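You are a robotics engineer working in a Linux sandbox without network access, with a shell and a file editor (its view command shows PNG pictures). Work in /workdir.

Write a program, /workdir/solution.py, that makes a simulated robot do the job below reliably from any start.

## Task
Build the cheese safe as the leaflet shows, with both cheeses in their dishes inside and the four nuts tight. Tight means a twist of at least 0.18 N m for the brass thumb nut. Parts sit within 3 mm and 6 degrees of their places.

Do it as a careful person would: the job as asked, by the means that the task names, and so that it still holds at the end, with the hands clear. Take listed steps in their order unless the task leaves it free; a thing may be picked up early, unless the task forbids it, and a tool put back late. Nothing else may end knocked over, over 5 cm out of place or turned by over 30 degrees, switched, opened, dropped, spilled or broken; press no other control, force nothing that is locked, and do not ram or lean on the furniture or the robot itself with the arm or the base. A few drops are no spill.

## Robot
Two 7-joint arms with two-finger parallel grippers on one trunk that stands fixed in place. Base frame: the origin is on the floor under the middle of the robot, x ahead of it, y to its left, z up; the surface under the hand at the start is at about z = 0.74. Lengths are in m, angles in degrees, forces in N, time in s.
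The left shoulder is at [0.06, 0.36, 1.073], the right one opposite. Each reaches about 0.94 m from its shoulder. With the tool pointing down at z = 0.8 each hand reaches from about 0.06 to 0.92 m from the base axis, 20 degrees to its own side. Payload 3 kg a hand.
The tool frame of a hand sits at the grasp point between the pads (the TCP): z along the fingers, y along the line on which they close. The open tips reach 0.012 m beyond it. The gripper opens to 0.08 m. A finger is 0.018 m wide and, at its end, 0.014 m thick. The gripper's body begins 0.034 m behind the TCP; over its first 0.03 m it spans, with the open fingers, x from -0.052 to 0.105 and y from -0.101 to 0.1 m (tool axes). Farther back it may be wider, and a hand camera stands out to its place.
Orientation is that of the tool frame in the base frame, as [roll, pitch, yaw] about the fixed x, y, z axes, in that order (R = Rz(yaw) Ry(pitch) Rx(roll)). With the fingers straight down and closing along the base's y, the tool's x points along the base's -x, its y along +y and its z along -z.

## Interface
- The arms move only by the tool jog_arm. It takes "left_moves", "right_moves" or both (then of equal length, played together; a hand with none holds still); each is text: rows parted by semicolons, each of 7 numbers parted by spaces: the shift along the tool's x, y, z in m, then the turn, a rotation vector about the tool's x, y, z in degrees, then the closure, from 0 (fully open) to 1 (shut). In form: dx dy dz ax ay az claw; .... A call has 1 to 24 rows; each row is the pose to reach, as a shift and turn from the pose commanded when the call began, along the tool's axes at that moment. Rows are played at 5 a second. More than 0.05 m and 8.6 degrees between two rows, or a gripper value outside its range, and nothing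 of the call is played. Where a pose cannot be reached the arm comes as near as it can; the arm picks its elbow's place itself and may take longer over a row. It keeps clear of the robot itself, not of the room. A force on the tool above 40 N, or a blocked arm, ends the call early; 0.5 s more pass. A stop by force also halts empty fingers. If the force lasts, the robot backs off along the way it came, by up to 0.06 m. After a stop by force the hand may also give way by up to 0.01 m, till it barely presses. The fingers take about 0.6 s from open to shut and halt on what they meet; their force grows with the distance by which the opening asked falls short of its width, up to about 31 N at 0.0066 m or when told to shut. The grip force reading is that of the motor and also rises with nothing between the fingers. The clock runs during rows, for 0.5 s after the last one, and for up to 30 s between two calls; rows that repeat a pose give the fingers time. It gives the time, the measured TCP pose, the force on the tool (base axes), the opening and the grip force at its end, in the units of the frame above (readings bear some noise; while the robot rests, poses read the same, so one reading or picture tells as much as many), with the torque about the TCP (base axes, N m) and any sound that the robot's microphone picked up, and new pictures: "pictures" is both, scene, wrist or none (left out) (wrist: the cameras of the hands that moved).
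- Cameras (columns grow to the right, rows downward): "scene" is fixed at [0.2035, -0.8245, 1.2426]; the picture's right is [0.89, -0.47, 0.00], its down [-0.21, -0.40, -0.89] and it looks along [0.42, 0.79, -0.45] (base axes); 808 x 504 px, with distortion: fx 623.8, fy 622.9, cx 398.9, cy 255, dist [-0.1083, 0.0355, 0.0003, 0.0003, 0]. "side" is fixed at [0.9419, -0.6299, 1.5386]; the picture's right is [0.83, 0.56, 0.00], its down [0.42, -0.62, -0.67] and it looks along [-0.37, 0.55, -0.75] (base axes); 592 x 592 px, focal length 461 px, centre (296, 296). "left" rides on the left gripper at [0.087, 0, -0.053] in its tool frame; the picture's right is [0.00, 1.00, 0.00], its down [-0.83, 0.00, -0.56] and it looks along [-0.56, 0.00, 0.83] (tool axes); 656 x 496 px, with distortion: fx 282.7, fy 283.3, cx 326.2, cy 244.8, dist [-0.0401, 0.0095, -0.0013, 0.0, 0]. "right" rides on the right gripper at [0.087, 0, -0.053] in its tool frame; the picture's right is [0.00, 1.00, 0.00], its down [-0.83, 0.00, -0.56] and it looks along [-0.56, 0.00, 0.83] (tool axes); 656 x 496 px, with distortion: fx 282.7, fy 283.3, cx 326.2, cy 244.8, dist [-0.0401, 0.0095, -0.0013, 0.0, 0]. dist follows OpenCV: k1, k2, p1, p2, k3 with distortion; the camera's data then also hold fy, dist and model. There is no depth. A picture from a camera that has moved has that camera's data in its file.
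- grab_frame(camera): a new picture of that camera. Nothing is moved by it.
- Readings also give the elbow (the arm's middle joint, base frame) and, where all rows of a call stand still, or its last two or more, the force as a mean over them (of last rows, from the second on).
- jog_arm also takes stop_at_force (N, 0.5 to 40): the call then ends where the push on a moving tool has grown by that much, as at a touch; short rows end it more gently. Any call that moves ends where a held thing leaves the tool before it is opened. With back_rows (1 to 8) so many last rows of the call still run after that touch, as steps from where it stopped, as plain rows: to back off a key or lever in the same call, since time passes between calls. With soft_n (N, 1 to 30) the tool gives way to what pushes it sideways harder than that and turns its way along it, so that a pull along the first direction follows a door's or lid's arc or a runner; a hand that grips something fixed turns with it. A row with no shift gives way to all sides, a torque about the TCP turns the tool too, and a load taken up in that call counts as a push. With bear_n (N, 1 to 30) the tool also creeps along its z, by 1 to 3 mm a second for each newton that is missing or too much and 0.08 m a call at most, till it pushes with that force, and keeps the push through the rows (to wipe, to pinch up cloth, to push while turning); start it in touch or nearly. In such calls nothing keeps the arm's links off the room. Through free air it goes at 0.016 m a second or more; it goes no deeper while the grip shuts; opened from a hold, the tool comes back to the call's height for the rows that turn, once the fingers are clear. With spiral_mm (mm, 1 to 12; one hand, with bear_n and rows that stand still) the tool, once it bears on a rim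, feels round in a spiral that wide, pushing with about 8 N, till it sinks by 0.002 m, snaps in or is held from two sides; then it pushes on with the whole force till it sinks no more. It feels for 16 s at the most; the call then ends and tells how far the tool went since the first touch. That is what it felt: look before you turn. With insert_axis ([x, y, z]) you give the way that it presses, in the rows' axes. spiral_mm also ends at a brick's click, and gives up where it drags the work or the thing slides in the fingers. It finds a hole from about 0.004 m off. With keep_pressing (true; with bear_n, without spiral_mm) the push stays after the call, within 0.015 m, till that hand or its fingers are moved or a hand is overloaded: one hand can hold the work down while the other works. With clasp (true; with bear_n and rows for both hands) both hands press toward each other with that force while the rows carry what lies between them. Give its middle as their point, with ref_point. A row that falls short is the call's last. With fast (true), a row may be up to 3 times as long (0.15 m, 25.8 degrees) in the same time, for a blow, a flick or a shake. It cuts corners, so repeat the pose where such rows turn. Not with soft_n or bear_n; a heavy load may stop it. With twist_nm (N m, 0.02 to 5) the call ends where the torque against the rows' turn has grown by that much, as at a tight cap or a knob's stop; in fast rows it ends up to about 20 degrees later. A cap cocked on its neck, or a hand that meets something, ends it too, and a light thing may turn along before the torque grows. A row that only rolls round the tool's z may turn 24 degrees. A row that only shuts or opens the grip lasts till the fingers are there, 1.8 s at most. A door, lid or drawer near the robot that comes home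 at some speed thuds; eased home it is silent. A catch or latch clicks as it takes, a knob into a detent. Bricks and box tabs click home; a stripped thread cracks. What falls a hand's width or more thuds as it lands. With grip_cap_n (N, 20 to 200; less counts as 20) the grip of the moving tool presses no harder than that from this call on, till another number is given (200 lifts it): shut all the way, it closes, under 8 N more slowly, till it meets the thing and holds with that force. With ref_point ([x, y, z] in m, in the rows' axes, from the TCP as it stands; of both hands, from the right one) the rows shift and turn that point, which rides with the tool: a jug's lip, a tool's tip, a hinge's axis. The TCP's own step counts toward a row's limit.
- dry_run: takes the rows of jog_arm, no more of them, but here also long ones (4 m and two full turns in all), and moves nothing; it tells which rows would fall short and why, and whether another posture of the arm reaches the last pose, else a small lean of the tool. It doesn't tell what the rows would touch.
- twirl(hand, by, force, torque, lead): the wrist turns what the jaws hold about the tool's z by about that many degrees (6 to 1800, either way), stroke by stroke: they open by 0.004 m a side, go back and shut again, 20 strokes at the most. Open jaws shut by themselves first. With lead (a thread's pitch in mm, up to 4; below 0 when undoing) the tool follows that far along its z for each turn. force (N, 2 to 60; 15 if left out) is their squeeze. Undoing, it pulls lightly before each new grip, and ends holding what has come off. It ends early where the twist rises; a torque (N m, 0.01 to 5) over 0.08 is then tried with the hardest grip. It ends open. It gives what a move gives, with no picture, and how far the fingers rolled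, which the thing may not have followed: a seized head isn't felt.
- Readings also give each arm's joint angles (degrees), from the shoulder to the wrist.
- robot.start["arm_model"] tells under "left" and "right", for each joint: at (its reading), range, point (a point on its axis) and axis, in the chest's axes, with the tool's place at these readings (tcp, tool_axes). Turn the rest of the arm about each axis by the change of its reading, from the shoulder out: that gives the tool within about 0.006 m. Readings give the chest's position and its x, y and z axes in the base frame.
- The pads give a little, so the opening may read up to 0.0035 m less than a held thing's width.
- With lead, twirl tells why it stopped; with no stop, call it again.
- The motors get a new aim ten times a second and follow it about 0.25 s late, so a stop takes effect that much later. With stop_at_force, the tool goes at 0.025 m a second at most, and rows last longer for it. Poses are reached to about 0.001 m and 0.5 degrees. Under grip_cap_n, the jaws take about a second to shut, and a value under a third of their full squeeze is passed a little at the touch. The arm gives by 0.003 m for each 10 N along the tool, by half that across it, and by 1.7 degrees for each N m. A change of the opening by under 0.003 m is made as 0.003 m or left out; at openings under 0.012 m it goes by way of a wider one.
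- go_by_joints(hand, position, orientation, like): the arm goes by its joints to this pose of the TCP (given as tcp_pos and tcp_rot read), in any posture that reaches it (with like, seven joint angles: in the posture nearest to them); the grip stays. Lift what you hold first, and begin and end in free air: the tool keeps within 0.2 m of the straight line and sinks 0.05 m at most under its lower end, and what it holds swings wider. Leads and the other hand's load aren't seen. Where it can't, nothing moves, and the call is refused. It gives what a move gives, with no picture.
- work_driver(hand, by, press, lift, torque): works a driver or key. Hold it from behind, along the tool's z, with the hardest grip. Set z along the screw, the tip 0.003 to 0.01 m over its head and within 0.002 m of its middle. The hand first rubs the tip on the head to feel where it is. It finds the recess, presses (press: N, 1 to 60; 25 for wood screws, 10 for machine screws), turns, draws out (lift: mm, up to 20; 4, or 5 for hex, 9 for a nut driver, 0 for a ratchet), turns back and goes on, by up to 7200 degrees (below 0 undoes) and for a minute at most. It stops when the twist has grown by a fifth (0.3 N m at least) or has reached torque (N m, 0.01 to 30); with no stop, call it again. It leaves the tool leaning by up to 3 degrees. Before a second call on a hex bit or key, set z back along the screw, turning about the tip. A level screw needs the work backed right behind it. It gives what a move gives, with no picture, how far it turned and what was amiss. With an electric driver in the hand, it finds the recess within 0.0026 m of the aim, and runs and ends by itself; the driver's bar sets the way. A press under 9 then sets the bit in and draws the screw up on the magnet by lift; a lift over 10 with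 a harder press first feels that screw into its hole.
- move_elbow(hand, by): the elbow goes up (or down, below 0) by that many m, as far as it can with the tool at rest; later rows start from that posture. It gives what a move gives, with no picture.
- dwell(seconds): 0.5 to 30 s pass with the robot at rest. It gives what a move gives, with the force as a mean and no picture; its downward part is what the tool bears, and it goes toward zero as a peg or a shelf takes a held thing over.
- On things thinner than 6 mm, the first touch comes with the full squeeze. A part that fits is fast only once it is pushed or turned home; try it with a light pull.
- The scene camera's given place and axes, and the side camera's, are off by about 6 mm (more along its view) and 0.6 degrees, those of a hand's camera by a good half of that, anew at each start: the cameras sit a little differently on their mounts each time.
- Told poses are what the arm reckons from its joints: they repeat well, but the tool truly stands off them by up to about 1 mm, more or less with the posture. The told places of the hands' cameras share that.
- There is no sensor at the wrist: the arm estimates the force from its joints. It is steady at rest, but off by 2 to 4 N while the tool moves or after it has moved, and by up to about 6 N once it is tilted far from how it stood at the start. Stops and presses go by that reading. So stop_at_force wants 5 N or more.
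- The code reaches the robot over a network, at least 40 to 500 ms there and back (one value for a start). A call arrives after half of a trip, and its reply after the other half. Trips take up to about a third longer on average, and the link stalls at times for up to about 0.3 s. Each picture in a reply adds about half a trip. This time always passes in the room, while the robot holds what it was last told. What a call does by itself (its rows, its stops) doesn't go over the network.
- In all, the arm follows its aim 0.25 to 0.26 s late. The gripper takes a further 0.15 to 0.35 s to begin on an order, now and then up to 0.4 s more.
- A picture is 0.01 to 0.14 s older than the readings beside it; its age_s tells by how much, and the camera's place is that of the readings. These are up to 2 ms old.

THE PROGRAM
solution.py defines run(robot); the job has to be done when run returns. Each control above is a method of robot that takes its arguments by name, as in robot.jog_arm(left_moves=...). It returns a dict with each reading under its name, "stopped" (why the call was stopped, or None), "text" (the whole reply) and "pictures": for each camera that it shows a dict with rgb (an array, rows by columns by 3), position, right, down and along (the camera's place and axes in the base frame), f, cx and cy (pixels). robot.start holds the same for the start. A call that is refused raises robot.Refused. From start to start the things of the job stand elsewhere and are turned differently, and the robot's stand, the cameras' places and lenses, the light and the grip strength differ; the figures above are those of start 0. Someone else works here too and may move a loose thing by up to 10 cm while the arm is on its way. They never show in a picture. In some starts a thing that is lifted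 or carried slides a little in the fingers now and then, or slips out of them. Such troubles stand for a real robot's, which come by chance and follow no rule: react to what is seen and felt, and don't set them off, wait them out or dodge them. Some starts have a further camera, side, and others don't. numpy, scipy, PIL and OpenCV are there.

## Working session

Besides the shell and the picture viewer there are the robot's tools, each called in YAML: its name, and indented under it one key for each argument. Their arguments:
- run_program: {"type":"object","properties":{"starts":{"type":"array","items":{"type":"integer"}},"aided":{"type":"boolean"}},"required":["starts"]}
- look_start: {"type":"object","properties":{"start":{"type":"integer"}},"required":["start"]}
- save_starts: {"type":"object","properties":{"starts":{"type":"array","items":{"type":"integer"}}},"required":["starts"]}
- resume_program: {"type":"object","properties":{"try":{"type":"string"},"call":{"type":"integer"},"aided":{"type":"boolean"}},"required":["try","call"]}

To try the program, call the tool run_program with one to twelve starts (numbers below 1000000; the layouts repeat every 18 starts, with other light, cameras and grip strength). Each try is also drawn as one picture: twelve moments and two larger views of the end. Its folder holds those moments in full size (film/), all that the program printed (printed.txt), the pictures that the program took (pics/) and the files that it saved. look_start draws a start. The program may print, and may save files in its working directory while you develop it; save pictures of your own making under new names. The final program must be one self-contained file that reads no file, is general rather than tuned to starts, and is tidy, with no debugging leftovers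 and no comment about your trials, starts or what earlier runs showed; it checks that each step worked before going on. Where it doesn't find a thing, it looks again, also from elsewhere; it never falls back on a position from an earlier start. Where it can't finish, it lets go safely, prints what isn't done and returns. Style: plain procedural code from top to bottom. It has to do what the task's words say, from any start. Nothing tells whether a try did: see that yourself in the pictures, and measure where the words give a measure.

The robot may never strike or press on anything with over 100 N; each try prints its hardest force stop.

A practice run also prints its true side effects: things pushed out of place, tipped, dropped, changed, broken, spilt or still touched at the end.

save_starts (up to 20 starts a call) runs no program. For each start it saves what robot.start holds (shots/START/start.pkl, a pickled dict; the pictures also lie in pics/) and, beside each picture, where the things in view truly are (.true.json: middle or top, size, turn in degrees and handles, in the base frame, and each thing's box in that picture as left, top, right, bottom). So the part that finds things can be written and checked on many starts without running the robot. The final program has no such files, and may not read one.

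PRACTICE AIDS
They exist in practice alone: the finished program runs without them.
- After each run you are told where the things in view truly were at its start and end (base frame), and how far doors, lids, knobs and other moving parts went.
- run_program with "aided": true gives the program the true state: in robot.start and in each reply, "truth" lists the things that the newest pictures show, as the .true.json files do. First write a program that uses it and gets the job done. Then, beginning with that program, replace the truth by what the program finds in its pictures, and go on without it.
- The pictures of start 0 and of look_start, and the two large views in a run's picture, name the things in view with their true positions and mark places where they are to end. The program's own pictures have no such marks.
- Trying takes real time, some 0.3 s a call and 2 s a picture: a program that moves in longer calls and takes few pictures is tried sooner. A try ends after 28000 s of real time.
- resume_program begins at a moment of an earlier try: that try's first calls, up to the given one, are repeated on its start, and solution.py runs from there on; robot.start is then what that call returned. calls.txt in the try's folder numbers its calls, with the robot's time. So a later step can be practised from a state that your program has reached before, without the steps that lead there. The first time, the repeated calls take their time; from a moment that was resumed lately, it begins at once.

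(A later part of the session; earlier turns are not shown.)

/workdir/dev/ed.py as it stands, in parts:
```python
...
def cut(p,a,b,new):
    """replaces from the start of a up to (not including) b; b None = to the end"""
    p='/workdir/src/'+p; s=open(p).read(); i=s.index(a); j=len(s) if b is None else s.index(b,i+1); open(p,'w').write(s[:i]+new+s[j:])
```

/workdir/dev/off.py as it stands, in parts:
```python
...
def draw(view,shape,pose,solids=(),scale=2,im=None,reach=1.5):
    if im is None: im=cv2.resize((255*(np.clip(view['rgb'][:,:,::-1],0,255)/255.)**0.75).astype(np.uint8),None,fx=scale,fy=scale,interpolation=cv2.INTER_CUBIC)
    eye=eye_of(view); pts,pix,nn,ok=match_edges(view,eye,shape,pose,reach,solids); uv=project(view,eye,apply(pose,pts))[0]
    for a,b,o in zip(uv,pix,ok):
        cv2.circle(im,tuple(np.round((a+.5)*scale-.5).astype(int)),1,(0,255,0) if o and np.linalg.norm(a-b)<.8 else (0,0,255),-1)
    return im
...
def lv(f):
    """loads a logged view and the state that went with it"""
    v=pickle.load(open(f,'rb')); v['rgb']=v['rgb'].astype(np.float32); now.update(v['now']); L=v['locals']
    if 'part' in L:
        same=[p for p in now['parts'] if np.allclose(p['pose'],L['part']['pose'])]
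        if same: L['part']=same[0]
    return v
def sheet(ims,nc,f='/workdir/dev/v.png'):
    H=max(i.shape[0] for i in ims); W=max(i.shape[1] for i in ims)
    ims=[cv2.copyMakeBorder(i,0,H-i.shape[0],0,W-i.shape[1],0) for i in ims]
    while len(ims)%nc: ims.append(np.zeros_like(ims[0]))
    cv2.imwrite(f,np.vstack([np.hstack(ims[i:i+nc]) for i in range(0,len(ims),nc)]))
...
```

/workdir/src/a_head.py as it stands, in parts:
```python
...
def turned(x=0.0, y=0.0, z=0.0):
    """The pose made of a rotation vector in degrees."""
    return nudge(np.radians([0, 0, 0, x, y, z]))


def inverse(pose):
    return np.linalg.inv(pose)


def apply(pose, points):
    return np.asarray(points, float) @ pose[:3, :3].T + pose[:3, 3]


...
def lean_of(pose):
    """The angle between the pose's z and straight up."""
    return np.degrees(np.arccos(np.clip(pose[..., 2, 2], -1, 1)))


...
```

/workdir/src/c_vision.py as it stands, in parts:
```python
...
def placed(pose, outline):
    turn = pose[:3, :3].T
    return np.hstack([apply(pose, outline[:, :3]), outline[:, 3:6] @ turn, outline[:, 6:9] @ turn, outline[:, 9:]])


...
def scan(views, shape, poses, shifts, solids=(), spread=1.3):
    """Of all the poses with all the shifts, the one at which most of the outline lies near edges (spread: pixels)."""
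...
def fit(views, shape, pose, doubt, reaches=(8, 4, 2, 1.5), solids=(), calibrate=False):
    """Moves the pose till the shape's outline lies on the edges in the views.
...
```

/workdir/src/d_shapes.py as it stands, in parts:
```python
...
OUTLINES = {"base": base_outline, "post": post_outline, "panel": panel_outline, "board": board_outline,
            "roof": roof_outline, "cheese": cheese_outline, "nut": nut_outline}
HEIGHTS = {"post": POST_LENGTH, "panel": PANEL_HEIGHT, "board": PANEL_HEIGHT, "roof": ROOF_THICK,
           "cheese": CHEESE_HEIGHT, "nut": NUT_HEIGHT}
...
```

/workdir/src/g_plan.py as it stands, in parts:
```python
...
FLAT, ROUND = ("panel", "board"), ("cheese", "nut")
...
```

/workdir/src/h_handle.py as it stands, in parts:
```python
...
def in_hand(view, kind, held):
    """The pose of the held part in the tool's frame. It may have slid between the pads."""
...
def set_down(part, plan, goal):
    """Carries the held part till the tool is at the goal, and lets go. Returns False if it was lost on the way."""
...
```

```bash
cd /workdir && cat src/h_handle.py; cat dev/build.sh; cat dev/tail.py; cat dev/dropper.py; cat dev/notwirl.py; cat dev/ed.py
```

```text
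# ---------------------------------------------------------------- keeping track of the safe

def safe_outline(eye):
    """The base and the posts on it."""
    outlines = [base_outline(eye)]
    for part in parts("post", True):
        seat = inverse(now["base"]) @ part["pose"]
        outlines.append(placed(seat, post_outline(apply(inverse(seat), eye))))
    return np.vstack(outlines)


def move_safe(motion):
    for part in parts(done=True):
        part["pose"] = motion @ part["pose"]
    now["base"] = motion @ now["base"]


def cores(group):
    """The parts' boxes, shrunk so that they don't hide their own outlines."""
    return [(frame, half - 0.0025) for frame, half in bodies(group)]


def find_safe(view, solids=()):
    """Measures the safe, first where it was last seen and then further around. Returns whether it was found."""
    roofs = parts("roof", True)
    shape, before = (roof_outline, roofs[0]["pose"]) if roofs else (safe_outline, now["base"])
    level = pose_of((*before[:2, 3], TABLE + ROOF_TOP * len(roofs)), yaw_of(before))
    for wide in (False, True):
        guess = scan_wide([view], shape, level, solids) if wide else level
        motion = guess @ inverse(level)
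        hiding = [(motion @ frame, half) for frame, half in cores(parts("nut" if roofs else None, True))] + list(solids)
        pose, share = fit([view], shape, scan_near([view], shape, guess, 0.008, 1, hiding),
                          (0.002, 0.002, 0.001, 0, 0, 1), (3, 2, 1.5), hiding)
        if share > 0.5:
            move_safe(pose @ inverse(before))
            if roofs:
                now["base"] = fit([view], tips_outline, now["base"], (0.0007, 0.0007, 0, 0, 0, 0.3), (3, 2, 1.5), hiding)[0]
            return True
    return False


def over_safe(hand, goal, height):
    """The tool at this height, turned as at the goal, where its camera sees all of the safe."""
    pose = raised(goal, height)
    eye, aim = apply(pose, now["mount"][hand][:3, 3]), pose[:3, :3] @ (-0.38, 0, 0.92)
    seen = eye + aim * (TABLE + 0.06 - eye[2]) / aim[2]
    return within_reach(hand, shifted(pose, (now["base"][:3, 3] - seen) * (1, 1, 0)))


def inspect(hand, pose):
    """Measures the safe with the empty hand over it, turned as at the pose. Returns the view, or None."""
    now["opening"][hand] = OPEN
    for height in (0.27, 0.36):
        before = now["base"]
        goal = over_safe(hand, tool_pose(pose[:3, 3], heading(pose)), TABLE + height)
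        if gap(tool(hand), before) < 0.15:
            move(hand, within_reach(hand, raised(tool(hand), TABLE + 0.21), 0.003), goal, settle=1)
        else:
            travel(hand, goal)
        view = look(hand)
        if find_safe(view) and (height > 0.3 or gap(now["base"], before) < 0.03):
            return view
    return None


# ---------------------------------------------------------------- taking a part

HOVER = 0.05
TOUCH = 8.0


def descent(start, goal, contacts=()):
    """Poses straight down to the goal, close together around the heights over it at which a touch may come."""
    path, height = [], start[2, 3] - goal[2, 3]
    while height > 0 or not path:
        slow = any(-0.006 < height - contact < 0.008 for contact in contacts)
        height = max(0.0, height - (0.002 if slow else 0.005))
        path.append(shifted(goal, height * UP))
    return path


def lower(hand, goal, contacts=()):
    return gap(tool(hand), goal) < 0.01 and play({hand: descent(tool(hand), goal, contacts)}, stop_at_force=TOUCH)


def holding(hand, across):
    return abs(width(hand) - across + 0.001) < 0.003


def still_holding(plan):
    play({plan["hand"]: [tool(plan["hand"])] * 3})
    return holding(plan["hand"], plan["grip"]["width"])


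def let_go(hand, opening):
    set_fingers(hand, opening)
    move(hand, within_reach(hand, shifted(tool(hand), 0.03 * UP), 0.003), stride=0.015)


def look_over(hand, centre):
    """Three views of a place, from all around it."""
    views, now["opening"][hand] = [], OPEN
    for turn in (0, 115, -115):
        pose = tool_pose((*centre[:2], TRAVEL_HEIGHT), bearing(hand, centre) + (turn - 45) * SIDE[hand])
        travel(hand, within_reach(hand, off_the_walls(pose @ pose_of((0.03, 0, 0))), 0.02))
        views.append(look(hand))
    return views


def find_again(part, hand):
    """Looks for a part that has left its place, first from over that place and then from the lookouts."""
    kind, centre, views = part["kind"], part["pose"][:3, 3], []
    now["opening"][hand] = OPEN
    for turn in (0, -80):
        goal = tool_pose((*centre[:2], TABLE + 0.32), bearing(hand, centre) + turn * SIDE[hand])
        travel(hand, within_reach(hand, goal))
        views.append(look(hand))
    area = centre[:2] - 0.32, centre[:2] + 0.32
    for index in range(2):
        for pose in search(kind, views, 2, area, obstacles(part)) if kind in TOPS else ():
            pose, share = standing(kind, views, pose, obstacles(part))
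            if share > 0.5:
                part["pose"] = handle_along_x(views, pose) if kind == "roof" else pose
                return True
        views, area = views + look_around(index), WORKSPACE
    return False


def viewpoint(hand, part, pick):
    """Where the hand stops to look before it takes the part. A panel shows best from a little aside."""
    aside = pick[:3, 1] * np.sign(pick[:3, 1] @ (now["shoulder"][hand] - pick[:3, 3]))
    return within_reach(hand, shifted(pick, HOVER * UP + 0.025 * aside * (part["kind"] in FLAT)), 0.003)


def grasp(part, plan):
    """From the viewpoint, takes hold of the part and draws it up. Returns whether it came along."""
    kind, hand, grip, goal = part["kind"], plan["hand"], plan["grip"], part["pose"] @ plan["pick"]
    now["opening"][hand] = grip["opening"]
    if move(hand, shifted(goal, 0.025 * UP), settle=2) and lower(hand, goal):
        set_fingers(hand, 0.0, grip_cap_n=20 if kind == "cheese" else 200)
        if (holding(hand, grip["width"]) and move(hand, shifted(goal, 0.03 * UP), stride=0.01)
                and move(hand, shifted(goal, LIFT[kind] * UP))):
            return True
    let_go(hand, grip["opening"])
    return False


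def take(part, targets):
    """Picks the part up for one of the targets. Returns the plan for it, or None."""
    kind, now["hindered"] = part["kind"], set()
    for _ in range(8):
        plan = plan_for(part, targets, [hand for hand in HANDS if hand not in now["hindered"]])
        if plan is None:
            return None
        hand, before = plan["hand"], part["pose"]
        now["opening"][hand] = OPEN
        if not travel(hand, viewpoint(hand, part, before @ plan["pick"])):
            continue
        view = look(hand)
        pose, share = standing(kind, [view], before, obstacles(part), 0.003 if kind == "board" else 0.008)
        if share < (0.35 if kind == "board" else 0.5):
            if not find_again(part, hand):
                return None
            continue
        part["pose"] = grooves_along_xy(view, pose)[0] if kind == "post" else pose
        if abs(wrap(yaw_of(part["pose"]) - yaw_of(before))) < 20 and grasp(part, plan):
            return plan
    return None


# ---------------------------------------------------------------- putting a part down

# The heights at which the parts first meet the safe as they come down.
ENTRY = {"cheese": DISH_RIM, "post": ROD_TOP, "panel": PLATE_TOP + POST_LENGTH, "board": PLATE_TOP + POST_LENGTH,
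         "roof": ROD_TOP, "nut": ROD_TOP}


def load_of(kind, held):
    """Points around the held part's underside, in the tool's frame."""
    return apply(held, footprint(0.02) / 0.02 * (*HALVES[kind], 0) - HEIGHTS[kind] * UP)


def in_hand(view, kind, held):
    """The pose of the held part in the tool's frame. It may have slid between the pads."""
    def outline(eye):
        return placed(held, OUTLINES[kind](apply(inverse(held), eye)))

    turn = 0 if kind in ("nut", "cheese") else 0.5
    pose, share = fit([view], outline, view["tool"], (0.002, 0.0005, 0.002, turn, 2, turn), (8, 4, 2, 1.5))
    return inverse(view["tool"]) @ pose @ held


def set_down(part, plan, goal):
    """Carries the held part till the tool is at the goal, and lets go. Returns False if it was lost on the way."""
    kind, hand = part["kind"], plan["hand"]
    arrived = travel(hand, within_reach(hand, shifted(goal, LIFT[kind] * UP), 0.003), load_of(kind, plan["held"]))
    if arrived or still_holding(plan):
        arrived = move(hand, shifted(goal, (LIFT[kind] - 0.02) * UP), settle=1)
        lower(hand, shifted(goal, -0.001 * UP), (0.002,))
    part["pose"] = (goal if arrived else tool(hand)) @ inverse(plan["pick"])
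    let_go(hand, plan["grip"]["opening"])
    return arrived


def corner_first(seat, held, entry):
    """Tool poses that bring one lower corner of a panel into its groove, then swing the other one in."""
    end = np.sign(held[0, 0])
    corner = pose_of((end * PANEL_HALF, 0, -PANEL_HEIGHT))
    steps = ((-0.003, 0.012, 4), (-0.003, -0.006, 4), (0.002, -0.006, 4), (0.002, -0.008, 0), (0, -0.02, 0))
    return [seat @ corner @ nudge((end * out, 0, entry + height, 0, end * np.radians(pitch), 0))
            @ inverse(corner) @ inverse(held) for out, height, pitch in steps]


def insert(kind, hand, seat, held, feel):
    """Lowers the held part into its seat. With feel, the hand searches around where the part comes down on a rim."""
    goal, entry = seat @ inverse(held), TABLE + ENTRY[kind] + HEIGHTS[kind] - seat[2, 3]
    way = corner_first(seat, held, entry) if kind in FLAT else [shifted(goal, (entry + 0.012) * UP)]
    if not move(hand, raised(way[0], tool(hand)[2, 3]), way[0], settle=1):
        return False
    if way[1:] and not move(hand, *way[1:], stride=0.002, stop_at_force=TOUCH):
        return False
    for _ in range(3):
        lower(hand, shifted(goal, -0.001 * UP), (entry, 0.004))
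        if tool(hand)[2, 3] - goal[2, 3] < 0.003:
            return True
        if not feel or gap(tool(hand), seat @ inverse(held)) > 0.005:
            break
        play({hand: [tool(hand)] * 2}, bear_n=8, spiral_mm=4, insert_axis=(-tool(hand)[2, :3]).tolist())
        goal = shifted(goal, (tool(hand) - goal)[:3, 3] * (1, 1, 0))
    return False


def put(part, plan, seat):
    """Brings the held part to a seat, given in the base's frame. Returns whether it went in."""
    kind, hand = part["kind"], plan["hand"]
    rise = max(ROD_TOP, ROOF_TOP + HANDLE_HEIGHT * (kind == "nut")) + HEIGHTS[kind] - seat[2, 3] + 0.025
    for attempt in range(1 if kind in FLAT else 3):
        above = shifted(now["base"] @ seat @ inverse(plan["held"]), rise * UP)
        watch = above if kind == "roof" else over_safe(hand, above, TABLE + 0.26 * (kind == "nut"))
        if attempt:
            arrived = move(hand, raised(tool(hand), above[2, 3]), stride=0.01) and move(hand, watch, settle=1)
        else:
            arrived = travel(hand, watch, load_of(kind, plan["held"]))
        if arrived:
            view = look(hand)
            plan["held"] = in_hand(view, kind, plan["held"])
            if ((kind == "roof" or find_safe(view, body(kind, tool(hand) @ plan["held"])))
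                    and insert(kind, hand, now["base"] @ seat, plan["held"], attempt > 0 and kind != "cheese")
                    and holding(hand, plan["grip"]["width"])):
                return True
        if not still_holding(plan):
            return False
    move(hand, raised(tool(hand), above[2, 3]), stride=0.01)
    return False


def sits(part, hand):
    """Looks whether the part is where its seat is. If so, it counts as done."""
    kind, seat = part["kind"], inverse(now["base"]) @ part["pose"]
    part["done"] = True
    view = inspect(hand, tool(hand))
    turn = 0 if kind in ("cheese", "nut") else 2
    if view is not None:
        doubt = (0.002 * (kind not in FLAT), 0.002, 0.002, 0, 0, turn)
        pose, share = fit([view], OUTLINES[kind], now["base"] @ seat, doubt, (6, 3, 2, 1.5), cores(parts(done=True)))
    part["done"] = view is not None and share > 0.3 and distance(pose, now["base"] @ seat) < 0.004
    return part["done"]


def fit_part(part):
    """Takes a part to a free seat. Returns whether it sits there."""
    kind = part["kind"]
    for _ in range(4):
        if kind == "roof":
            inspect(min(HANDS, key=lambda hand: gap(rest_pose(hand), part["pose"])), tool_pose(UP, 0))
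        base = now["base"]
        plan = take(part, free_seats(kind))
        if plan is None:
            return False
        hand, seat, origin = plan["hand"], inverse(base) @ plan["target"], part["pose"] @ plan["pick"]
        if put(part, plan, seat):
            let_go(hand, plan["grip"]["opening"])
            part["pose"] = now["base"] @ seat
            if sits(part, hand):
                return True
        elif not holding(hand, plan["grip"]["width"]):
            part["pose"] = tool(hand) @ plan["held"]
        elif set_down(part, plan, origin):
            continue
        if not find_again(part, hand):
            return False
    return False


# ---------------------------------------------------------------- making room

def set_aside(part, keep_clear=()):
    """Moves a part to a free place on the table. Returns whether it got there."""
    for _ in range(3):
        plan = take(part, free_spots(part, keep_clear))
        if plan is None:
            return False
        if set_down(part, plan, plan["target"] @ inverse(plan["held"])):
            return True
        if not find_again(part, plan["hand"]):
            return False
    return False


def slide_base(place):
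    """Slides the base toward the place by the rims of its dishes, where these meet."""
    pinches = [tool_pose((0, 0, DISH_FLOOR + 0.0135 + 0.002 * (tilt != 0)), yaw, tilt)
               for yaw in (90, 270) for tilt in TILTS[:5]]
    options = []
    for hand in HANDS:
        poses = [now["base"] @ pinch for pinch in pinches]
        costs = (pose_costs(hand, poses, 0.03, obstacles(), 0.1)
                 + pose_costs(hand, [place @ pinch for pinch in pinches], 0.03, now["fixtures"] + bodies(parts()), 0.1))
        options += [(cost, hand, pinch) for cost, pinch in zip(costs, pinches)]
    cost, hand, pinch = min(options, key=lambda option: option[0])
    if not np.isfinite(cost) or inspect(hand, now["base"] @ pinch) is None:
        return
    goal = now["base"] @ pinch
    now["opening"][hand] = 0.03
    if move(hand, within_reach(hand, raised(goal, TABLE + 0.2)), shifted(goal, 0.025 * UP), settle=1) and lower(hand, goal):
        set_fingers(hand, 0.0, grip_cap_n=200)
        if holding(hand, 0.01):
            move(hand, shifted(goal, (place - now["base"])[:3, 3] * (1, 1, 0)), stride=0.01, stop_at_force=25)
            move_safe(pose_of((tool(hand) - goal)[:3, 3] * (1, 1, 0)))
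    let_go(hand, 0.03)
    inspect(hand, tool(hand))


def arrange():
    """Brings the base within easy reach of both hands, and moves parts that are in its way or would be shut in."""
    place = shifted(now["base"], best_shift())
    for _ in range(4):
        shift = (place - now["base"])[:3, 3]
        if gap(place, now["base"]) > 0.012 and all(set_aside(part, swept(shift)) for part in in_the_way(shift)):
            slide_base(place)
    for part in parts("roof") + parts("nut"):
        if trouble_beside(now["base"], ways_to_take(part)) > AWKWARD:
            set_aside(part)


# ---------------------------------------------------------------- tightening a nut

TWIST = 0.3


def tighten(nut):
    """Screws down a nut that sits on its rod. Returns whether it is down and tight."""
    corner = CORNERS[np.argmin(np.linalg.norm(apply(now["base"], CORNERS) - nut["pose"][:3, 3], axis=1))]
    top = nut["pose"][:3, 3] - GRIP_DEPTH["nut"] * UP
    poses = {hand: tool_pose(top, bearing(hand, top) - 45 * SIDE[hand]) for hand in HANDS}
    hand = min(HANDS, key=lambda hand: 3 * gap(tool(hand), nut["pose"]) + pose_costs(hand, [poses[hand]], [0.045], [], 0.05))
    if gap(tool(hand), now["base"]) > 0.15 and inspect(hand, poses[hand]) is None:
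        return False
    goal = shifted(poses[hand], (apply(now["base"], corner) - top) * (1, 1, 0))
    now["opening"][hand], tight = 0.045, False
    if move(hand, shifted(goal, 0.04 * UP), shifted(goal, 0.02 * UP), settle=1) and lower(hand, goal):
        for _ in range(5):
            now["reply"] = now["robot"].twirl(hand=hand, by=1800, lead=1000 * NUT_PITCH, torque=TWIST, force=30)
            tight = "twist" in (now["reply"]["stopped"] or "")
            if now["reply"]["stopped"] or tool(hand)[2, 3] < TABLE + ROOF_TOP + 0.0125:
                break
    let_go(hand, 0.045)
    view = inspect(hand, tool(hand))
    if view is None:
        return False
    down = now["base"] @ pose_of(corner + (ROOF_TOP + NUT_HEIGHT) * UP)
    pose, share = fit([view], nut_outline, scan([view], nut_outline, [down], np.arange(-2, 12)[:, None] * 0.001 * UP),
                      (0.0007, 0.0007, 0.002, 0, 0, 0), (3, 2, 1.5))
    nut["pose"] = shifted(down, (pose - down)[2, 3] * UP)
    return tight and share > 0.4 and (pose - down)[2, 3] < 0.002


#!/bin/bash
# build.sh            -> clean solution.py
# build.sh dev [checkpoint.pkl] [extra.py] -> with dev tail
cd /workdir; cat src/*.py > solution.py
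if [ "$1" = dev ]; then cat dev/tail.py >> solution.py; shift
 for a in "$@"; do case $a in
  *.pkl) python3 -c "import sys,base64,zlib;print('RESUME=%r'%base64.b64encode(zlib.compress(open('$a','rb').read())).decode())" >> solution.py;;
  *.py) cat $a >> solution.py;; esac; done
fi
python3 -m py_compile solution.py && wc -l solution.py


# ===== dev tail =====
import pickle, copy, sys, time as _time
np.set_printoptions(precision=1, suppress=True, linewidth=200)
DEV = {'n': 0, 'views': 0, 'grasp': (0, None)}
def say(*a): print('[%d]' % DEV['n'], *a, file=DEV.setdefault('log', None) or DEV.__setitem__('log', open('log.txt', 'w', buffering=1)) or DEV['log'])
def event(*a): say('EVENT', *a); DEV.setdefault('events', []).append('[%d] ' % DEV['n'] + ' '.join(map(str, a)))
class Spy:
    def __init__(s, r): s._r = r; s.start = r.start; s.Refused = r.Refused
    def __getattr__(s, name):
        f = getattr(s._r, name)
        def g(**k):
            DEV['n'] += 1
            r = f(**k)
            if r.get('truth'): DEV['truth'] = r['truth']
            if 'grip_cap_n' in k: DEV['grasp'] = (r['time'], DEV.get('kind'))
            st = r.get('stopped')
            if st:
                if 'left the tool' in st or 'left the' in st: event('SLIP', DEV['grasp'][1], '%.1fs' % (r['time'] - DEV['grasp'][0]), [np.array(r[h + '_tcp_pos']) * 1e3 for h in HANDS if h + '_moves' in k]); say(st)
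                elif 'as much as was asked' in st or 'twist' in st: say(name, 'stop:', st[:70], {q: r[q] for q in ('fingers rolled',) if q in r})
                else: event(name, 'STOPPED', st[:150])
            extra = [l for l in r['text'].split('\n') if not l.startswith(('time', 'left_', 'right_', 'chest', 'stops so', 'stopped', 'truth')) and 'joints allow a turn' not in l[:40]]
            if name == 'go_by_joints': say('STRAIGHTEN', k['hand'], np.round(now['reply'][k['hand'] + '_joint angles']), np.round(r[k['hand'] + '_joint angles']))
            if any('leant' in l for l in extra): event(extra)
            for h in HANDS:
                if h + '_moves' in k or k.get('hand') == h:
                    open('track.txt', 'a').write('%d %s %s t=%.1f p %s rot %s w %.1f F %s elbow %s q %s\n' % (DEV['n'], sys._getframe(2).f_code.co_name, h[0], r['time'], np.array(r[h + '_tcp_pos']) * 1e3, np.array(r[h + '_tcp_rot']), r[h + '_gripper_width'] * 1e3, np.array(r[h + '_ft_force']), np.round(np.array(r[h + '_elbow']) * 1e3).astype(int), np.round(r[h + '_joint angles']).astype(int)))
            if extra and name != 'grab_frame': say(name, extra[:4].__repr__()[:300])
            return r
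        return g
def state():
    return copy.deepcopy({k: v for k, v in now.items() if k not in ('robot', 'reply', 'margin')})
_look = look
def look(name):
    v = _look(name); DEV['views'] += 1
    d = dict(v); d['rgb'] = v['rgb'].astype(np.float16); d['now'] = state(); d['call'] = DEV['n']; d['truth'] = DEV.get('truth')
    f = sys._getframe(1)
    if f.f_code.co_name == 'inspect': f = f.f_back
    d['caller'] = f.f_code.co_name; L = f.f_locals
    d['locals'] = copy.deepcopy({k: L[k] for k in ('kind', 'held', 'seat', 'part', 'plan') if k in L})
    pickle.dump(d, open('v%03d.pkl' % DEV['n'], 'wb'))
    return v
_fit = fit
def fit(views, shape, pose, doubt, *a, **k):
    p, q = _fit(views, shape, pose, doubt, *a, **k)
    if len(views) == 1 or k.get('calibrate'):
        d = inverse(pose) @ p
        say('   fit %s/%s share %.2f d %s rot %s at %s' % (sys._getframe(1).f_code.co_name, getattr(shape, '__name__', ''), q, d[:3, 3] * 1e3, Rotation.from_matrix(d[:3, :3]).as_rotvec(degrees=True), p[:3, 3] * 1e3))
    return p, q
def checkpoint(label=''):
    d = state(); d['margin'] = now.get('margin'); d['n'] = DEV['n']
    if d['margin'] is not None: d['margin'] = d['margin'].astype(np.float16)
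    pickle.dump(d, open('cp%03d.pkl' % DEV['n'], 'wb')); say('CHECKPOINT %s t=%.0f' % (label, now['reply']['time']))
def watch(name, before=None, after=None):
    f = globals().get(name)
    if f is None: return
    def g(*a, **k):
        if before: before(*a, **k)
        r = f(*a, **k)
        if after: after(r, *a, **k)
        return r
    g.__name__ = name; globals()[name] = g
for _n in ('fit_part', 'set_aside', 'tighten'): watch(_n, lambda part, *a, _n=_n, **k: (DEV.update(kind=part['kind']), checkpoint(_n + ' ' + part['kind'])), lambda r, part, *a, _n=_n, **k: r or event(_n, part['kind'], 'FAILED'))
watch('arrange', lambda: checkpoint('arrange'))
watch('slide_base', lambda s: (DEV.update(kind='base'), say('slide', (s - now['base'])[:3, 3] * 1e3)))
watch('take', None, lambda p, *a: p and say('  plan', p['hand'], p['grip']['yaw'], p['grip']['tilt'], p['grip']['offset'], round(p['cost'], 1), 'w', width(p['hand'])))
watch('grasp', None, lambda r, part, plan: r or event('grasp failed', part['kind']))
watch('find_again', lambda part, *a: (event('find_again', part['kind'], part['pose'][:3, 3] * 1e3), checkpoint('find_again')), lambda r, part, *a: event('  ->', r, part['pose'][:3, 3] * 1e3, [(t['name'][-6:], t['centre'], t['tilt']) for t in DEV.get('truth') or [] if t['tilt'] > 8]))
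watch('insert', None, lambda r, kind, hand, seat, held, feel: (say if r else event)('  insert', kind, r, (tool(hand) - seat @ inverse(held))[:3, 3] * 1e3, force(hand)))
watch('set_down', lambda part, *a: say('set_down', part['kind']))
TRUE = {'cheese': 'cured', 'post': 'post', 'panel': 'gauze', 'board': 'board', 'roof': 'roof', 'nut': 'nut', 'base': 'safe base'}
def true_near(kind, p):
    ts = [t for t in DEV.get('truth') or [] if TRUE[kind] in t['name']]
    return min(ts, key=lambda t: np.linalg.norm(t['centre'] - p), default=None)
def middle(kind): return np.array([0, 0, 0.008 if kind == 'roof' else -HEIGHTS[kind] / 2])
def after_in_hand(h, view, kind, held):
    c = apply(view['tool'] @ h, middle(kind)); t = true_near(kind, c)
    if t:
        true = apply(inverse(view['tool']), t['centre']); e = (apply(h, middle(kind)) - true) * 1e3; s = (true - apply(held, middle(kind))) * 1e3
        (event if np.linalg.norm(s) > 3 or np.linalg.norm(e) > 2.5 else say)('  in_hand', kind, 'err', e, 'slid', s, 'tilt', t['tilt'], 'fitted %.1f' % lean_of(view['tool'] @ h))
watch('in_hand', None, after_in_hand)
def after_sits(r, part, hand):
    if not r: event('not sits', part['kind'])
    k = part['kind']; b = true_near('base', now['base'][:3, 3]); t = true_near(k, apply(part['pose'], middle(k)))
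    if b and t:
        B = pose_of((*b['centre'][:2], TABLE), yaw_of(now['base'])); e = min([(t['centre'] - apply(B @ s, middle(k))) * 1e3 for s in seats(k) + [pose_of((0, 0, 0), 180) @ q for q in seats(k)]], key=np.linalg.norm)
        (event if np.linalg.norm(e) > 2.5 else say)('  true seat err', k, e, 'yaw %.0f' % wrap(t['yaw'] - yaw_of(part['pose']), 360 if k == 'post' else 90), 'tilt', t['tilt'], 'base err', (now['base'] - B)[:2, 3] * 1e3)
watch('sits', None, after_sits)
watch('find_safe', None, lambda r, *a: r or event('safe not found'))
watch('scan_wide', lambda *a: event('scan_wide'))
watch('grooves_along_xy', None, lambda r, *a: say('  grooves %.2f' % r[1]))
def restore(robot, d):
    DEV['n'] = d.pop('n'); now.update(d); now['robot'] = robot; now['reply'] = robot.start
def resumed(robot):
    print(build())
    for hand in HANDS: rest(hand)
_run = run
def run(robot):
    robot = Spy(robot); t0 = _time.process_time()
    try:
        if 'RESUME' in globals():
            import base64, zlib
            restore(robot, pickle.loads(zlib.decompress(base64.b64decode(RESUME)))); resumed(robot)
        else:
            _run(robot)
    except Exception:
        import traceback; event('CRASH', traceback.format_exc()[-500:])
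    finally:
        print('\n'.join(DEV.get('events', [])[:14]))
        print('END t=%.0f calls %d views %d cpu %.0f' % (now['reply']['time'], DEV['n'], DEV['views'], _time.process_time() - t0))

# ===== synthetic slips: DROP = function(kind, count) -> seconds after the grasp or None =====
class Dropper:
    def __init__(s, r): s._r = r; s.start = r.start; s.Refused = r.Refused; s.due = None; s.t = r.start['time']; s.count = {}; s.last = r.start
    def __getattr__(s, name):
        f = getattr(s._r, name)
        def g(**k):
            r = s.jog(**k) if name == 'jog_arm' else f(**k)
            if 'time' in r: s.t = r['time']; s.last = r
            return r
        return g
    def jog(s, **k):
        hs = [h for h in HANDS if h + '_moves' in k]; h = hs[0]; rows = [x.split() for x in k[h + '_moves'].split(';')]
        if s.due and s.due[0] == h and float(rows[-1][6]) < 0.99: s.due = None
        if s.due and s.due[0] == h and len(hs) == 1 and 'stop_at_force' not in k and 'bear_n' not in k and s.due[1] < s.t + 0.2 * len(rows) + 0.3:
            i = int(np.clip((s.due[1] - s.t - 0.3) / 0.2, 0, len(rows) - 1)); s.due = None
            rows = (rows + [list(rows[-1]) for _ in range(3)])[:i + 3]
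            for x in rows[i:]: x[6] = '%.4f' % max(0, 1 - (s.last[h + '_gripper_width'] + 0.007) / OPEN)
            s._r.jog_arm(**{h + '_moves': ';'.join(map(' '.join, rows))}); DEV['n'] += 1
            r = dict(s._r.jog_arm(**{h + '_moves': '0 0 0 0 0 0 1'})); r['stopped'] = 'FAKE: the held thing left the tool'
            return r
        r = s._r.jog_arm(**k)
        if 'grip_cap_n' in k and r[h + '_gripper_width'] > 0.003 and DEV.get('kind') != 'base':
            kind = DEV.get('kind'); s.count[kind] = s.count.get(kind, 0) + 1; t = DROP(kind, s.count[kind])
            if t is not None: s.due = (h, r['time'] + t)
        return r
_run2 = run
def run(robot):
    global RNG
    RNG = np.random.default_rng(int(robot.start['pictures'].get('left', {'rgb': np.zeros(1)})['rgb'].sum()) if robot.start.get('pictures') else 1)
    _run2(Dropper(robot))
def tighten(nut): return True
def sub(p,a,b):
    p='/workdir/src/'+p; s=open(p).read(); assert s.count(a)==1,(p,a,s.count(a)); open(p,'w').write(s.replace(a,b))
def cut(p,a,b,new):
    """replaces from the start of a up to (not including) b; b None = to the end"""
    p='/workdir/src/'+p; s=open(p).read(); i=s.index(a); j=len(s) if b is None else s.index(b,i+1); open(p,'w').write(s[:i]+new+s[j:])
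```

```bash
cd /workdir && cat dev/y2.py dev/y4.py dev/off.py dev/y1.py dev/e21.py; ls runs | tail -30
```

```text
exec(open('/workdir/dev/off.py').read())
def ld(f):
    d=pickle.load(open(f,'rb')); now.update(d['now'])
    for v in d['views']: v['rgb']=v['rgb'].astype(np.float32)
    return d
def pic(v): return (255*(np.clip(v['rgb'][:,:,::-1],0,255)/255.)**0.85).astype(np.uint8)
if __name__=='__main__' and len(sys.argv)>1:
    ims=[]
    for k in sys.argv[1:]:
      for f in sorted(glob.glob('/workdir/runs/021_*/drop*_%s.pkl'%k)):
        d=ld(f); v=d['views'][0]; im=cv2.resize(pic(v)[:400,40:616],None,fx=.66,fy=.66,interpolation=cv2.INTER_AREA).copy()
        cv2.putText(im,f[-22:].split('t',1)[-1].replace('/drop',' ')[:-4],(2,14),0,.5,(0,0,255),1); ims.append(im)
    sheet(ims,4)
exec(open('/workdir/dev/y2.py').read().split("if __name__")[0])
import os
ims=[]; tag=sys.argv[1]
for k in sys.argv[2:]:
  for f in sorted(glob.glob('/workdir/runs/021_*/drop*_%s.pkl'%k if '/' not in k else '/workdir/runs/021_start%s*'%k)):
    d=ld(f); V=d['views']; p=d['part']; kind=p['kind']; t=time.time(); S=obstacles()
    P=hunt(kind,V,p['pose'],S); t=time.time()-t
    R=[fit(V,OUTLINES[kind],q,(.003,.003,.003,5,5,5),(3,2,1.5),S) for q in P[:1]]
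    name=f.split('start')[1][:-4]; q=R[0][0]; m=q@middle_of(kind)
    print(name,'%.0fs score %.2f next %.2f'%(t,*now['score']),'lean %.0f low %.0f off %.0f'%(lean_of(q),heights_over(relief([]),kind,m[None]).min()*1e3,gap(m,p['pose'])*1e3),' '.join('%.2f moved %.0f'%(s,distance(r,P[0])*1e3) for r,s in R),flush=True)
    for v in V[:2]:
        im=cv2.resize(crop(draw(v,OUTLINES[kind],q,S,1),v,m[:3,3],{'nut':45,'cheese':70}.get(kind,120),1),(190,190)); cv2.putText(im,name,(2,14),0,.4,(255,0,0),1); ims.append(im)
sheet(ims,8,'/workdir/dev/%s.png'%tag)
import sys,glob,pickle,numpy as np,cv2,time
np.set_printoptions(precision=4,suppress=True,linewidth=170)
for f in sorted(glob.glob('/workdir/src/*.py')): exec(compile(open(f).read(),f,'exec'),globals())
def load(f):
    d=pickle.load(open(f,'rb'))
    for v in d['views']+d['cal']['left']+d['cal']['right']: v['rgb']=v['rgb'].astype(np.float32)
    now['mount']=dict(d['mount']); now['shoulder']=d['shoulder']; return d
def tr(truth,name): return [t for t in truth if name in t['name']]
def draw(view,shape,pose,solids=(),scale=2,im=None,reach=1.5):
    if im is None: im=cv2.resize((255*(np.clip(view['rgb'][:,:,::-1],0,255)/255.)**0.75).astype(np.uint8),None,fx=scale,fy=scale,interpolation=cv2.INTER_CUBIC)
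    eye=eye_of(view); pts,pix,nn,ok=match_edges(view,eye,shape,pose,reach,solids); uv=project(view,eye,apply(pose,pts))[0]
    for a,b,o in zip(uv,pix,ok):
        cv2.circle(im,tuple(np.round((a+.5)*scale-.5).astype(int)),1,(0,255,0) if o and np.linalg.norm(a-b)<.8 else (0,0,255),-1)
    return im
def calib(d):
    t=tr(d['truth'],'base')[0]; b=pose_of((*t['centre'][:2],TABLE),t['yaw'])
    for h in HANDS:
        m0=now['mount'][h].copy()
        p,q=fit(d['cal'][h],base_outline,b,(.01,.01,0,0,0,3),(12,8,5,3,2,1.5),calibrate=True)
        d['cal_'+h]=(p,q,(now['mount'][h]-m0)[:3,3]*1e3)
    return p
def lv(f):
    """loads a logged view and the state that went with it"""
    v=pickle.load(open(f,'rb')); v['rgb']=v['rgb'].astype(np.float32); now.update(v['now']); L=v['locals']
    if 'part' in L:
        same=[p for p in now['parts'] if np.allclose(p['pose'],L['part']['pose'])]
        if same: L['part']=same[0]
    return v
def sheet(ims,nc,f='/workdir/dev/v.png'):
    H=max(i.shape[0] for i in ims); W=max(i.shape[1] for i in ims)
    ims=[cv2.copyMakeBorder(i,0,H-i.shape[0],0,W-i.shape[1],0) for i in ims]
    while len(ims)%nc: ims.append(np.zeros_like(ims[0]))
    cv2.imwrite(f,np.vstack([np.hstack(ims[i:i+nc]) for i in range(0,len(ims),nc)]))
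def crop(im,v,p,r,scale=2):
    c=((project(v,eye_of(v),np.array(p)[None])[0][0]+.5)*scale).astype(int); r=np.broadcast_to(r,2)*scale
    im=cv2.copyMakeBorder(im,r[1],r[1],r[0],r[0],0); c=np.clip(c,0,[im.shape[1]-2*r[0],im.shape[0]-2*r[1]]); return im[c[1]:c[1]+2*r[1],c[0]:c[0]+2*r[0]]
exec(open('/workdir/dev/off.py').read())
ims=[]
for f in sys.argv[1:]:
    v=lv(f); L=v['locals']; k=L['kind']; h=L['plan']['held']
    h2=in_hand(v,k,h)
    im=draw(v,OUTLINES[k],v['tool']@h2,scale=1)
    ims.append(im)
sheet(ims,2)
def DROP(kind, n): return RNG.uniform(1.3, 8.0) if DEV.get('dropping') else None
def drop_one(part):
    kind = part['kind']; DEV['dropping'] = True; DEV['kind'] = kind
    plan = plan_for(part, free_seats(kind))
    if plan is None: return
    hand = plan['hand']; now['opening'][hand] = OPEN
    travel(hand, viewpoint(hand, part, part['pose'] @ plan['pick'])); view = look(hand)
    pose, share = standing(kind, [view], part['pose'], obstacles(part), 0.003 if kind == 'board' else 0.008)
    if share < 0.35: return
    part['pose'] = pose; goal = pose @ plan['pick']; now['opening'][hand] = plan['grip']['opening']
    if not (move(hand, shifted(goal, 0.025 * UP), settle=2) and lower(hand, goal)): return
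    set_fingers(hand, 0.0, grip_cap_n=20 if kind == 'cheese' else 200)
    if move(hand, shifted(goal, 0.03 * UP), stride=0.01) and move(hand, shifted(goal, LIFT[kind] * UP)):
        above = shifted(plan['target'] @ inverse(plan['held']), (ROD_TOP + HEIGHTS[kind] - plan['target'][2, 3] + TABLE + 0.036) * UP)
        if travel(hand, over_safe(hand, above, TABLE + 0.26 * (kind == 'nut')), load_of(kind, plan['held'])) and move(hand, above): play({hand: [tool(hand)] * 20})
    part['pose'] = tool(hand) @ plan['held']; DEV['dropping'] = False
    now['opening'][hand] = OPEN
    views = look_over(hand, part['pose'][:3, 3])
    now['parts'] = [p for p in now['parts'] if p is not part]
    d = dict(views=[dict(v, rgb=v['rgb'].astype(np.float16)) for v in views], now=state(), part=part, truth=DEV.get('truth'))
    pickle.dump(d, open('drop%03d_%s.pkl' % (DEV['n'], kind), 'wb')); checkpoint('dropped ' + kind)
def build():
    odd = RNG.random() < 0.5
    drop_one(parts('nut')[0]); drop_one(parts('cheese')[0]); DEV['dropping'] = False; fit_part(parts('cheese', False)[0])
    for i, p in enumerate(parts('post', False)):
        DEV['dropping'] = False
        drop_one(p) if i == (0 if odd else 2) else fit_part(p)
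    drop_one(parts('board')[0]); drop_one(parts('panel')[0 if odd else 1]); drop_one(parts('nut')[0])
    return []
def arrange(): pass
015_start1
015_start10
015_start3
016_start0
017_start0
018_start10
018_start3
019_start3
020_start112
020_start113
020_start114
020_start115
020_start117
020_start120
020_start121
020_start122
021_start115
021_start199
021_start200
021_start203
021_start206
021_start209
021_start210
021_start213
021_start214
021_start215
022_start301
022_start302
022_start303
022_start304
```

```bash
cd /workdir && cat > /tmp/e.py <<'EOF'
exec(open('/workdir/dev/ed.py').read())
cut('h_handle.py','def in_hand(','def set_down(','''def in_hand(view, kind, held):
    """The pose of the held part in the tool's frame. It may have slid or swung between the pads."""
    def outline(eye):
        return placed(held, OUTLINES[kind](apply(inverse(held), eye)))

    frame, turn = view["tool"], 0 if kind in ROUND else 0.5
    swings = [frame @ turned(y=pitch) for pitch in (range(-12, 13) if kind in FLAT else range(-9, 10, 3))]
    slides = np.array(list(itertools.product(np.arange(-8, 9), [0], np.arange(-3, 11)))) @ frame[:3, :3].T / 1000
    pose = scan([view], outline, swings, slides, spread=2)
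    pose = fit([view], outline, pose, (0.002, 0.0005, 0.002, turn, 2, turn), (4, 3, 2, 1.5))[0]
    return inverse(frame) @ pose @ held


''')
EOF
python3 /tmp/e.py
cat > dev/y5.py <<'EOF'
exec(open('/workdir/dev/off.py').read())
def old(view, kind, held):
    def outline(eye): return placed(held, OUTLINES[kind](apply(inverse(held), eye)))
    turn = 0 if kind in ("nut", "cheese") else 0.5
    pose, share = fit([view], outline, view["tool"], (0.002, 0.0005, 0.002, turn, 2, turn), (8, 4, 2, 1.5))
    return inverse(view["tool"]) @ pose @ held
TRUE = {'cheese': 'cured', 'post': 'post', 'panel': 'gauze', 'board': 'board', 'roof': 'roof', 'nut': 'nut', 'base': 'safe base'}
def sh(v,k,h): return fit([v],OUTLINES[k],v['tool']@h,(1e-6,0,0,0,0,0),(1.5,))[1]
np.set_printoptions(precision=1)
ims=[];n=0
for f in sorted(sum([glob.glob('/workdir/runs/%s/v*.pkl'%a) for a in sys.argv[1:]],[])):
    v=lv(f)
    if v['caller']!='put': continue
    L=v['locals']; k=L['kind']; h=L['plan']['held']; t=time.time(); a=in_hand(v,k,h); t=time.time()-t; b=old(v,k,h); n+=1
    bot=np.array([0,0,-HEIGHTS[k]]); d=inverse(b)@a; 
    da=np.linalg.norm(apply(a,bot)-apply(b,bot))*1e3; ang=Rotation.from_matrix(d[:3,:3]).magnitude()*57.3
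    if da>0.8 or ang>1.0:
        e=''
        if v['truth']:
            mid=np.array([0, 0, 0.008 if k == 'roof' else -HEIGHTS[k] / 2]); c=apply(v['tool']@a,mid)
            ts=[t for t in v['truth'] if TRUE[k] in t['name']]
            if ts:
                T=min(ts,key=lambda t:np.linalg.norm(t['centre']-c)); tt=apply(inverse(v['tool']),T['centre']); e='err new %s old %s tilt %s new %.1f old %.1f'%((apply(a,mid)-tt)*1e3,(apply(b,mid)-tt)*1e3,T['tilt'],lean_of(v['tool']@a),lean_of(v['tool']@b))
        print(f[14:],k,'%.1fs diff %.1f mm %.1f deg share new %.2f old %.2f'%(t,da,ang,sh(v,k,a),sh(v,k,b)),e,flush=True)
print(n)
EOF
python3 dev/y5.py '022_*' '020_*'
```

```text
020_start112/v244.pkl panel 0.1s diff 5.7 mm 0.4 deg share new 0.48 old 0.64 err new [ 6.7 -0.   2. ] old [ 0.7 -0.1  1.7] tilt 0 new 0.6 old 0.9
020_start112/v270.pkl roof 0.0s diff 2.4 mm 1.0 deg share new 0.35 old 0.39 err new [-1.5  0.6 -0.9] old [-3.1  0.5  0.5] tilt 0 new 1.2 old 0.2
020_start112/v293.pkl nut 0.0s diff 2.0 mm 1.2 deg share new 0.88 old 0.85 err new [ 1.1 -0.  -1.3] old [-0.5 -0.  -0.4] tilt 1 new 1.5 old 0.3
020_start112/v308.pkl nut 0.0s diff 1.7 mm 0.8 deg share new 0.79 old 0.93 err new [-2.4  0.2  1.2] old [-1.   0.1  0.4] tilt 0 new 0.8 old 0.1
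020_start112/v323.pkl nut 0.0s diff 1.1 mm 0.6 deg share new 0.93 old 0.90 err new [ 0.2  0.4 -0.7] old [-0.7  0.4 -0.2] tilt 1 new 0.1 old 0.6
020_start114/v177.pkl board 0.1s diff 13.8 mm 7.5 deg share new 0.64 old 0.95 err new [ 5.3 -0.4  8.5] old [-0.7 -0.3  1.4] tilt 0 new 7.3 old 0.2
020_start114/v265.pkl nut 0.0s diff 2.7 mm 1.5 deg share new 0.89 old 0.98 err new [-2.6  0.3  1.5] old [-0.4  0.3  0.2] tilt 1 new 1.6 old 0.1
020_start114/v282.pkl nut 0.0s diff 0.9 mm 0.6 deg share new 0.88 old 0.88 err new [-0.4 -0.1  0.5] old [-1.2 -0.   0.9] tilt 0 new 1.0 old 0.4
020_start114/v297.pkl nut 0.0s diff 5.9 mm 1.6 deg share new 0.60 old 0.86 err new [-5.3  0.6  3.7] old [-0.3  0.6  0.9] tilt 1 new 2.0 old 0.4
020_start114/v313.pkl nut 0.0s diff 1.2 mm 0.5 deg share new 0.96 old 0.90 err new [ 0.4 -0.5 -0.3] old [-0.5 -0.6  0.4] tilt 0 new 0.3 old 0.3
020_start115/v205.pkl panel 0.1s diff 3.8 mm 4.7 deg share new 0.81 old 0.67 err new [ 3.3 -0.3  4.6] old [ 0.2 -0.4  0.8] tilt 0 new 4.0 old 0.7
020_start115/v241.pkl nut 0.0s diff 2.2 mm 1.3 deg share new 0.81 old 0.95 err new [ 1.1  0.1 -0.4] old [-0.6  0.1  0.7] tilt 0 new 1.3 old 0.2
020_start115/v278.pkl nut 0.0s diff 1.5 mm 0.6 deg share new 0.96 old 1.00 err new [-1.5  0.4  1.3] old [-0.3  0.4  0.5] tilt 0 new 0.1 old 0.4
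020_start117/v178.pkl board 0.1s diff 7.6 mm 0.3 deg share new 0.95 old 0.91 err new [8.  0.1 0.8] old [0.1 0.  0.6] tilt 0 new 0.3 old 0.4
020_start117/v212.pkl panel 0.1s diff 3.6 mm 3.4 deg share new 0.69 old 0.69 err new [ 2.7 -0.5  3.9] old [ 0.7 -0.6  0.3] tilt 1 new 3.5 old 0.4
020_start117/v271.pkl nut 0.0s diff 2.1 mm 1.0 deg share new 0.80 old 0.91 err new [-2.   0.9  0.7] old [-0.3  0.9 -0.4] tilt 0 new 0.7 old 0.3
020_start117/v288.pkl nut 0.0s diff 1.2 mm 0.5 deg share new 0.87 old 0.95 err new [-1.3  0.5  0.7] old [-0.4  0.5  0.1] tilt 0 new 0.4 old 0.2
020_start120/v128.pkl post 0.0s diff 2.2 mm 0.8 deg share new 1.00 old 0.79 err new [-0.6  0.   0.5] old [-0.2  0.1 -1.4] tilt 1 new 1.1 old 1.9
020_start120/v162.pkl board 0.1s diff 1.0 mm 1.4 deg share new 0.91 old 0.82 err new [ 0.9 -0.8  1.2] old [ 1.9 -0.7  0.2] tilt 0 new 0.5 old 0.9
020_start121/v169.pkl board 0.1s diff 1.0 mm 0.1 deg share new 0.89 old 0.91 err new [0.1 0.1 1.2] old [0.3 0.1 0.3] tilt 0 new 0.3 old 0.4
020_start121/v258.pkl nut 0.0s diff 3.1 mm 1.4 deg share new 0.77 old 0.98 err new [-2.6  0.   1.4] old [-0.1 -0.  -0.2] tilt 0 new 1.2 old 0.3
020_start121/v264.pkl nut 0.0s diff 2.8 mm 1.3 deg share new 0.79 old 0.96 err new [-2.8  0.1  1.3] old [-0.6  0.1 -0.2] tilt 1 new 1.6 old 0.3
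020_start121/v279.pkl nut 0.0s diff 1.3 mm 0.8 deg share new 0.91 old 0.98 err new [0.7 0.  0. ] old [-0.4  0.   0.7] tilt 0 new 1.1 old 0.3
020_start121/v295.pkl nut 0.0s diff 3.0 mm 1.3 deg share new 0.81 old 0.93 err new [ 2.  -0.6 -1. ] old [-0.4 -0.5  0.7] tilt 0 new 1.5 old 0.2
020_start121/v311.pkl nut 0.0s diff 2.1 mm 0.9 deg share new 0.90 old 0.98 err new [-2.4  0.1  1.3] old [-0.8  0.1  0.2] tilt 0 new 0.7 old 0.3
022_start301/v065.pkl cheese 0.0s diff 5.6 mm 0.9 deg share new 0.91 old 0.36 
022_start301/v071.pkl cheese 0.0s diff 5.3 mm 0.4 deg share new 0.89 old 0.42 
022_start302/v190.pkl panel 0.1s diff 1.8 mm 0.7 deg share new 0.84 old 0.78 
022_start302/v207.pkl panel 0.1s diff 2.2 mm 0.6 deg share new 0.75 old 0.87 
022_start302/v224.pkl panel 0.1s diff 2.6 mm 0.6 deg share new 0.69 old 0.64 
022_start302/v287.pkl nut 0.0s diff 2.2 mm 1.9 deg share new 0.69 old 0.90 
022_start302/v336.pkl nut 0.0s diff 5.0 mm 2.3 deg share new 0.62 old 0.96 
022_start302/v342.pkl nut 0.0s diff 1.7 mm 0.8 deg share new 0.90 old 0.90 
022_start303/v073.pkl post 0.0s diff 1.0 mm 0.5 deg share new 0.90 old 0.89 
022_start303/v178.pkl panel 0.1s diff 2.4 mm 6.0 deg share new 0.50 old 0.76 
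022_start303/v197.pkl panel 0.1s diff 15.5 mm 8.3 deg share new 0.98 old 0.44 
022_start303/v215.pkl panel 0.1s diff 12.7 mm 7.3 deg share new 1.00 old 0.48 
022_start303/v234.pkl panel 0.1s diff 13.8 mm 8.0 deg share new 0.97 old 0.43 
022_start304/v207.pkl panel 0.1s diff 4.4 mm 5.2 deg share new 0.79 old 0.50 
022_start304/v226.pkl panel 0.1s diff 6.3 mm 3.0 deg share new 0.72 old 0.65 
022_start304/v260.pkl nut 0.0s diff 1.4 mm 0.6 deg share new 0.85 old 0.91 
022_start304/v334.pkl nut 0.0s diff 1.8 mm 0.6 deg share new 0.77 old 0.85 
146
```

```bash
cd /workdir && cat > /tmp/v.py <<'EOF'
exec(open('/workdir/dev/off.py').read())
ims=[]
for f in sys.argv[1:]:
    v=lv('/workdir/runs/'+f+'.pkl'); L=v['locals']; k=L['kind']; h=L['plan']['held']
    im=cv2.resize((255*(np.clip(v['rgb'][:,:,::-1],0,255)/255.)**0.75).astype(np.uint8),None,fx=2,fy=2,interpolation=cv2.INTER_CUBIC)
    a=im[300:992,556:756].copy()
    im=draw(v,OUTLINES[k],v['tool']@h,scale=2)
    ims+= [a,im[300:992,556:756]]
sheet(ims,8)
EOF
python3 /tmp/v.py 022_start303/v178 020_start112/v244 020_start117/v178 020_start115/v205
```

```text
(no output)
```

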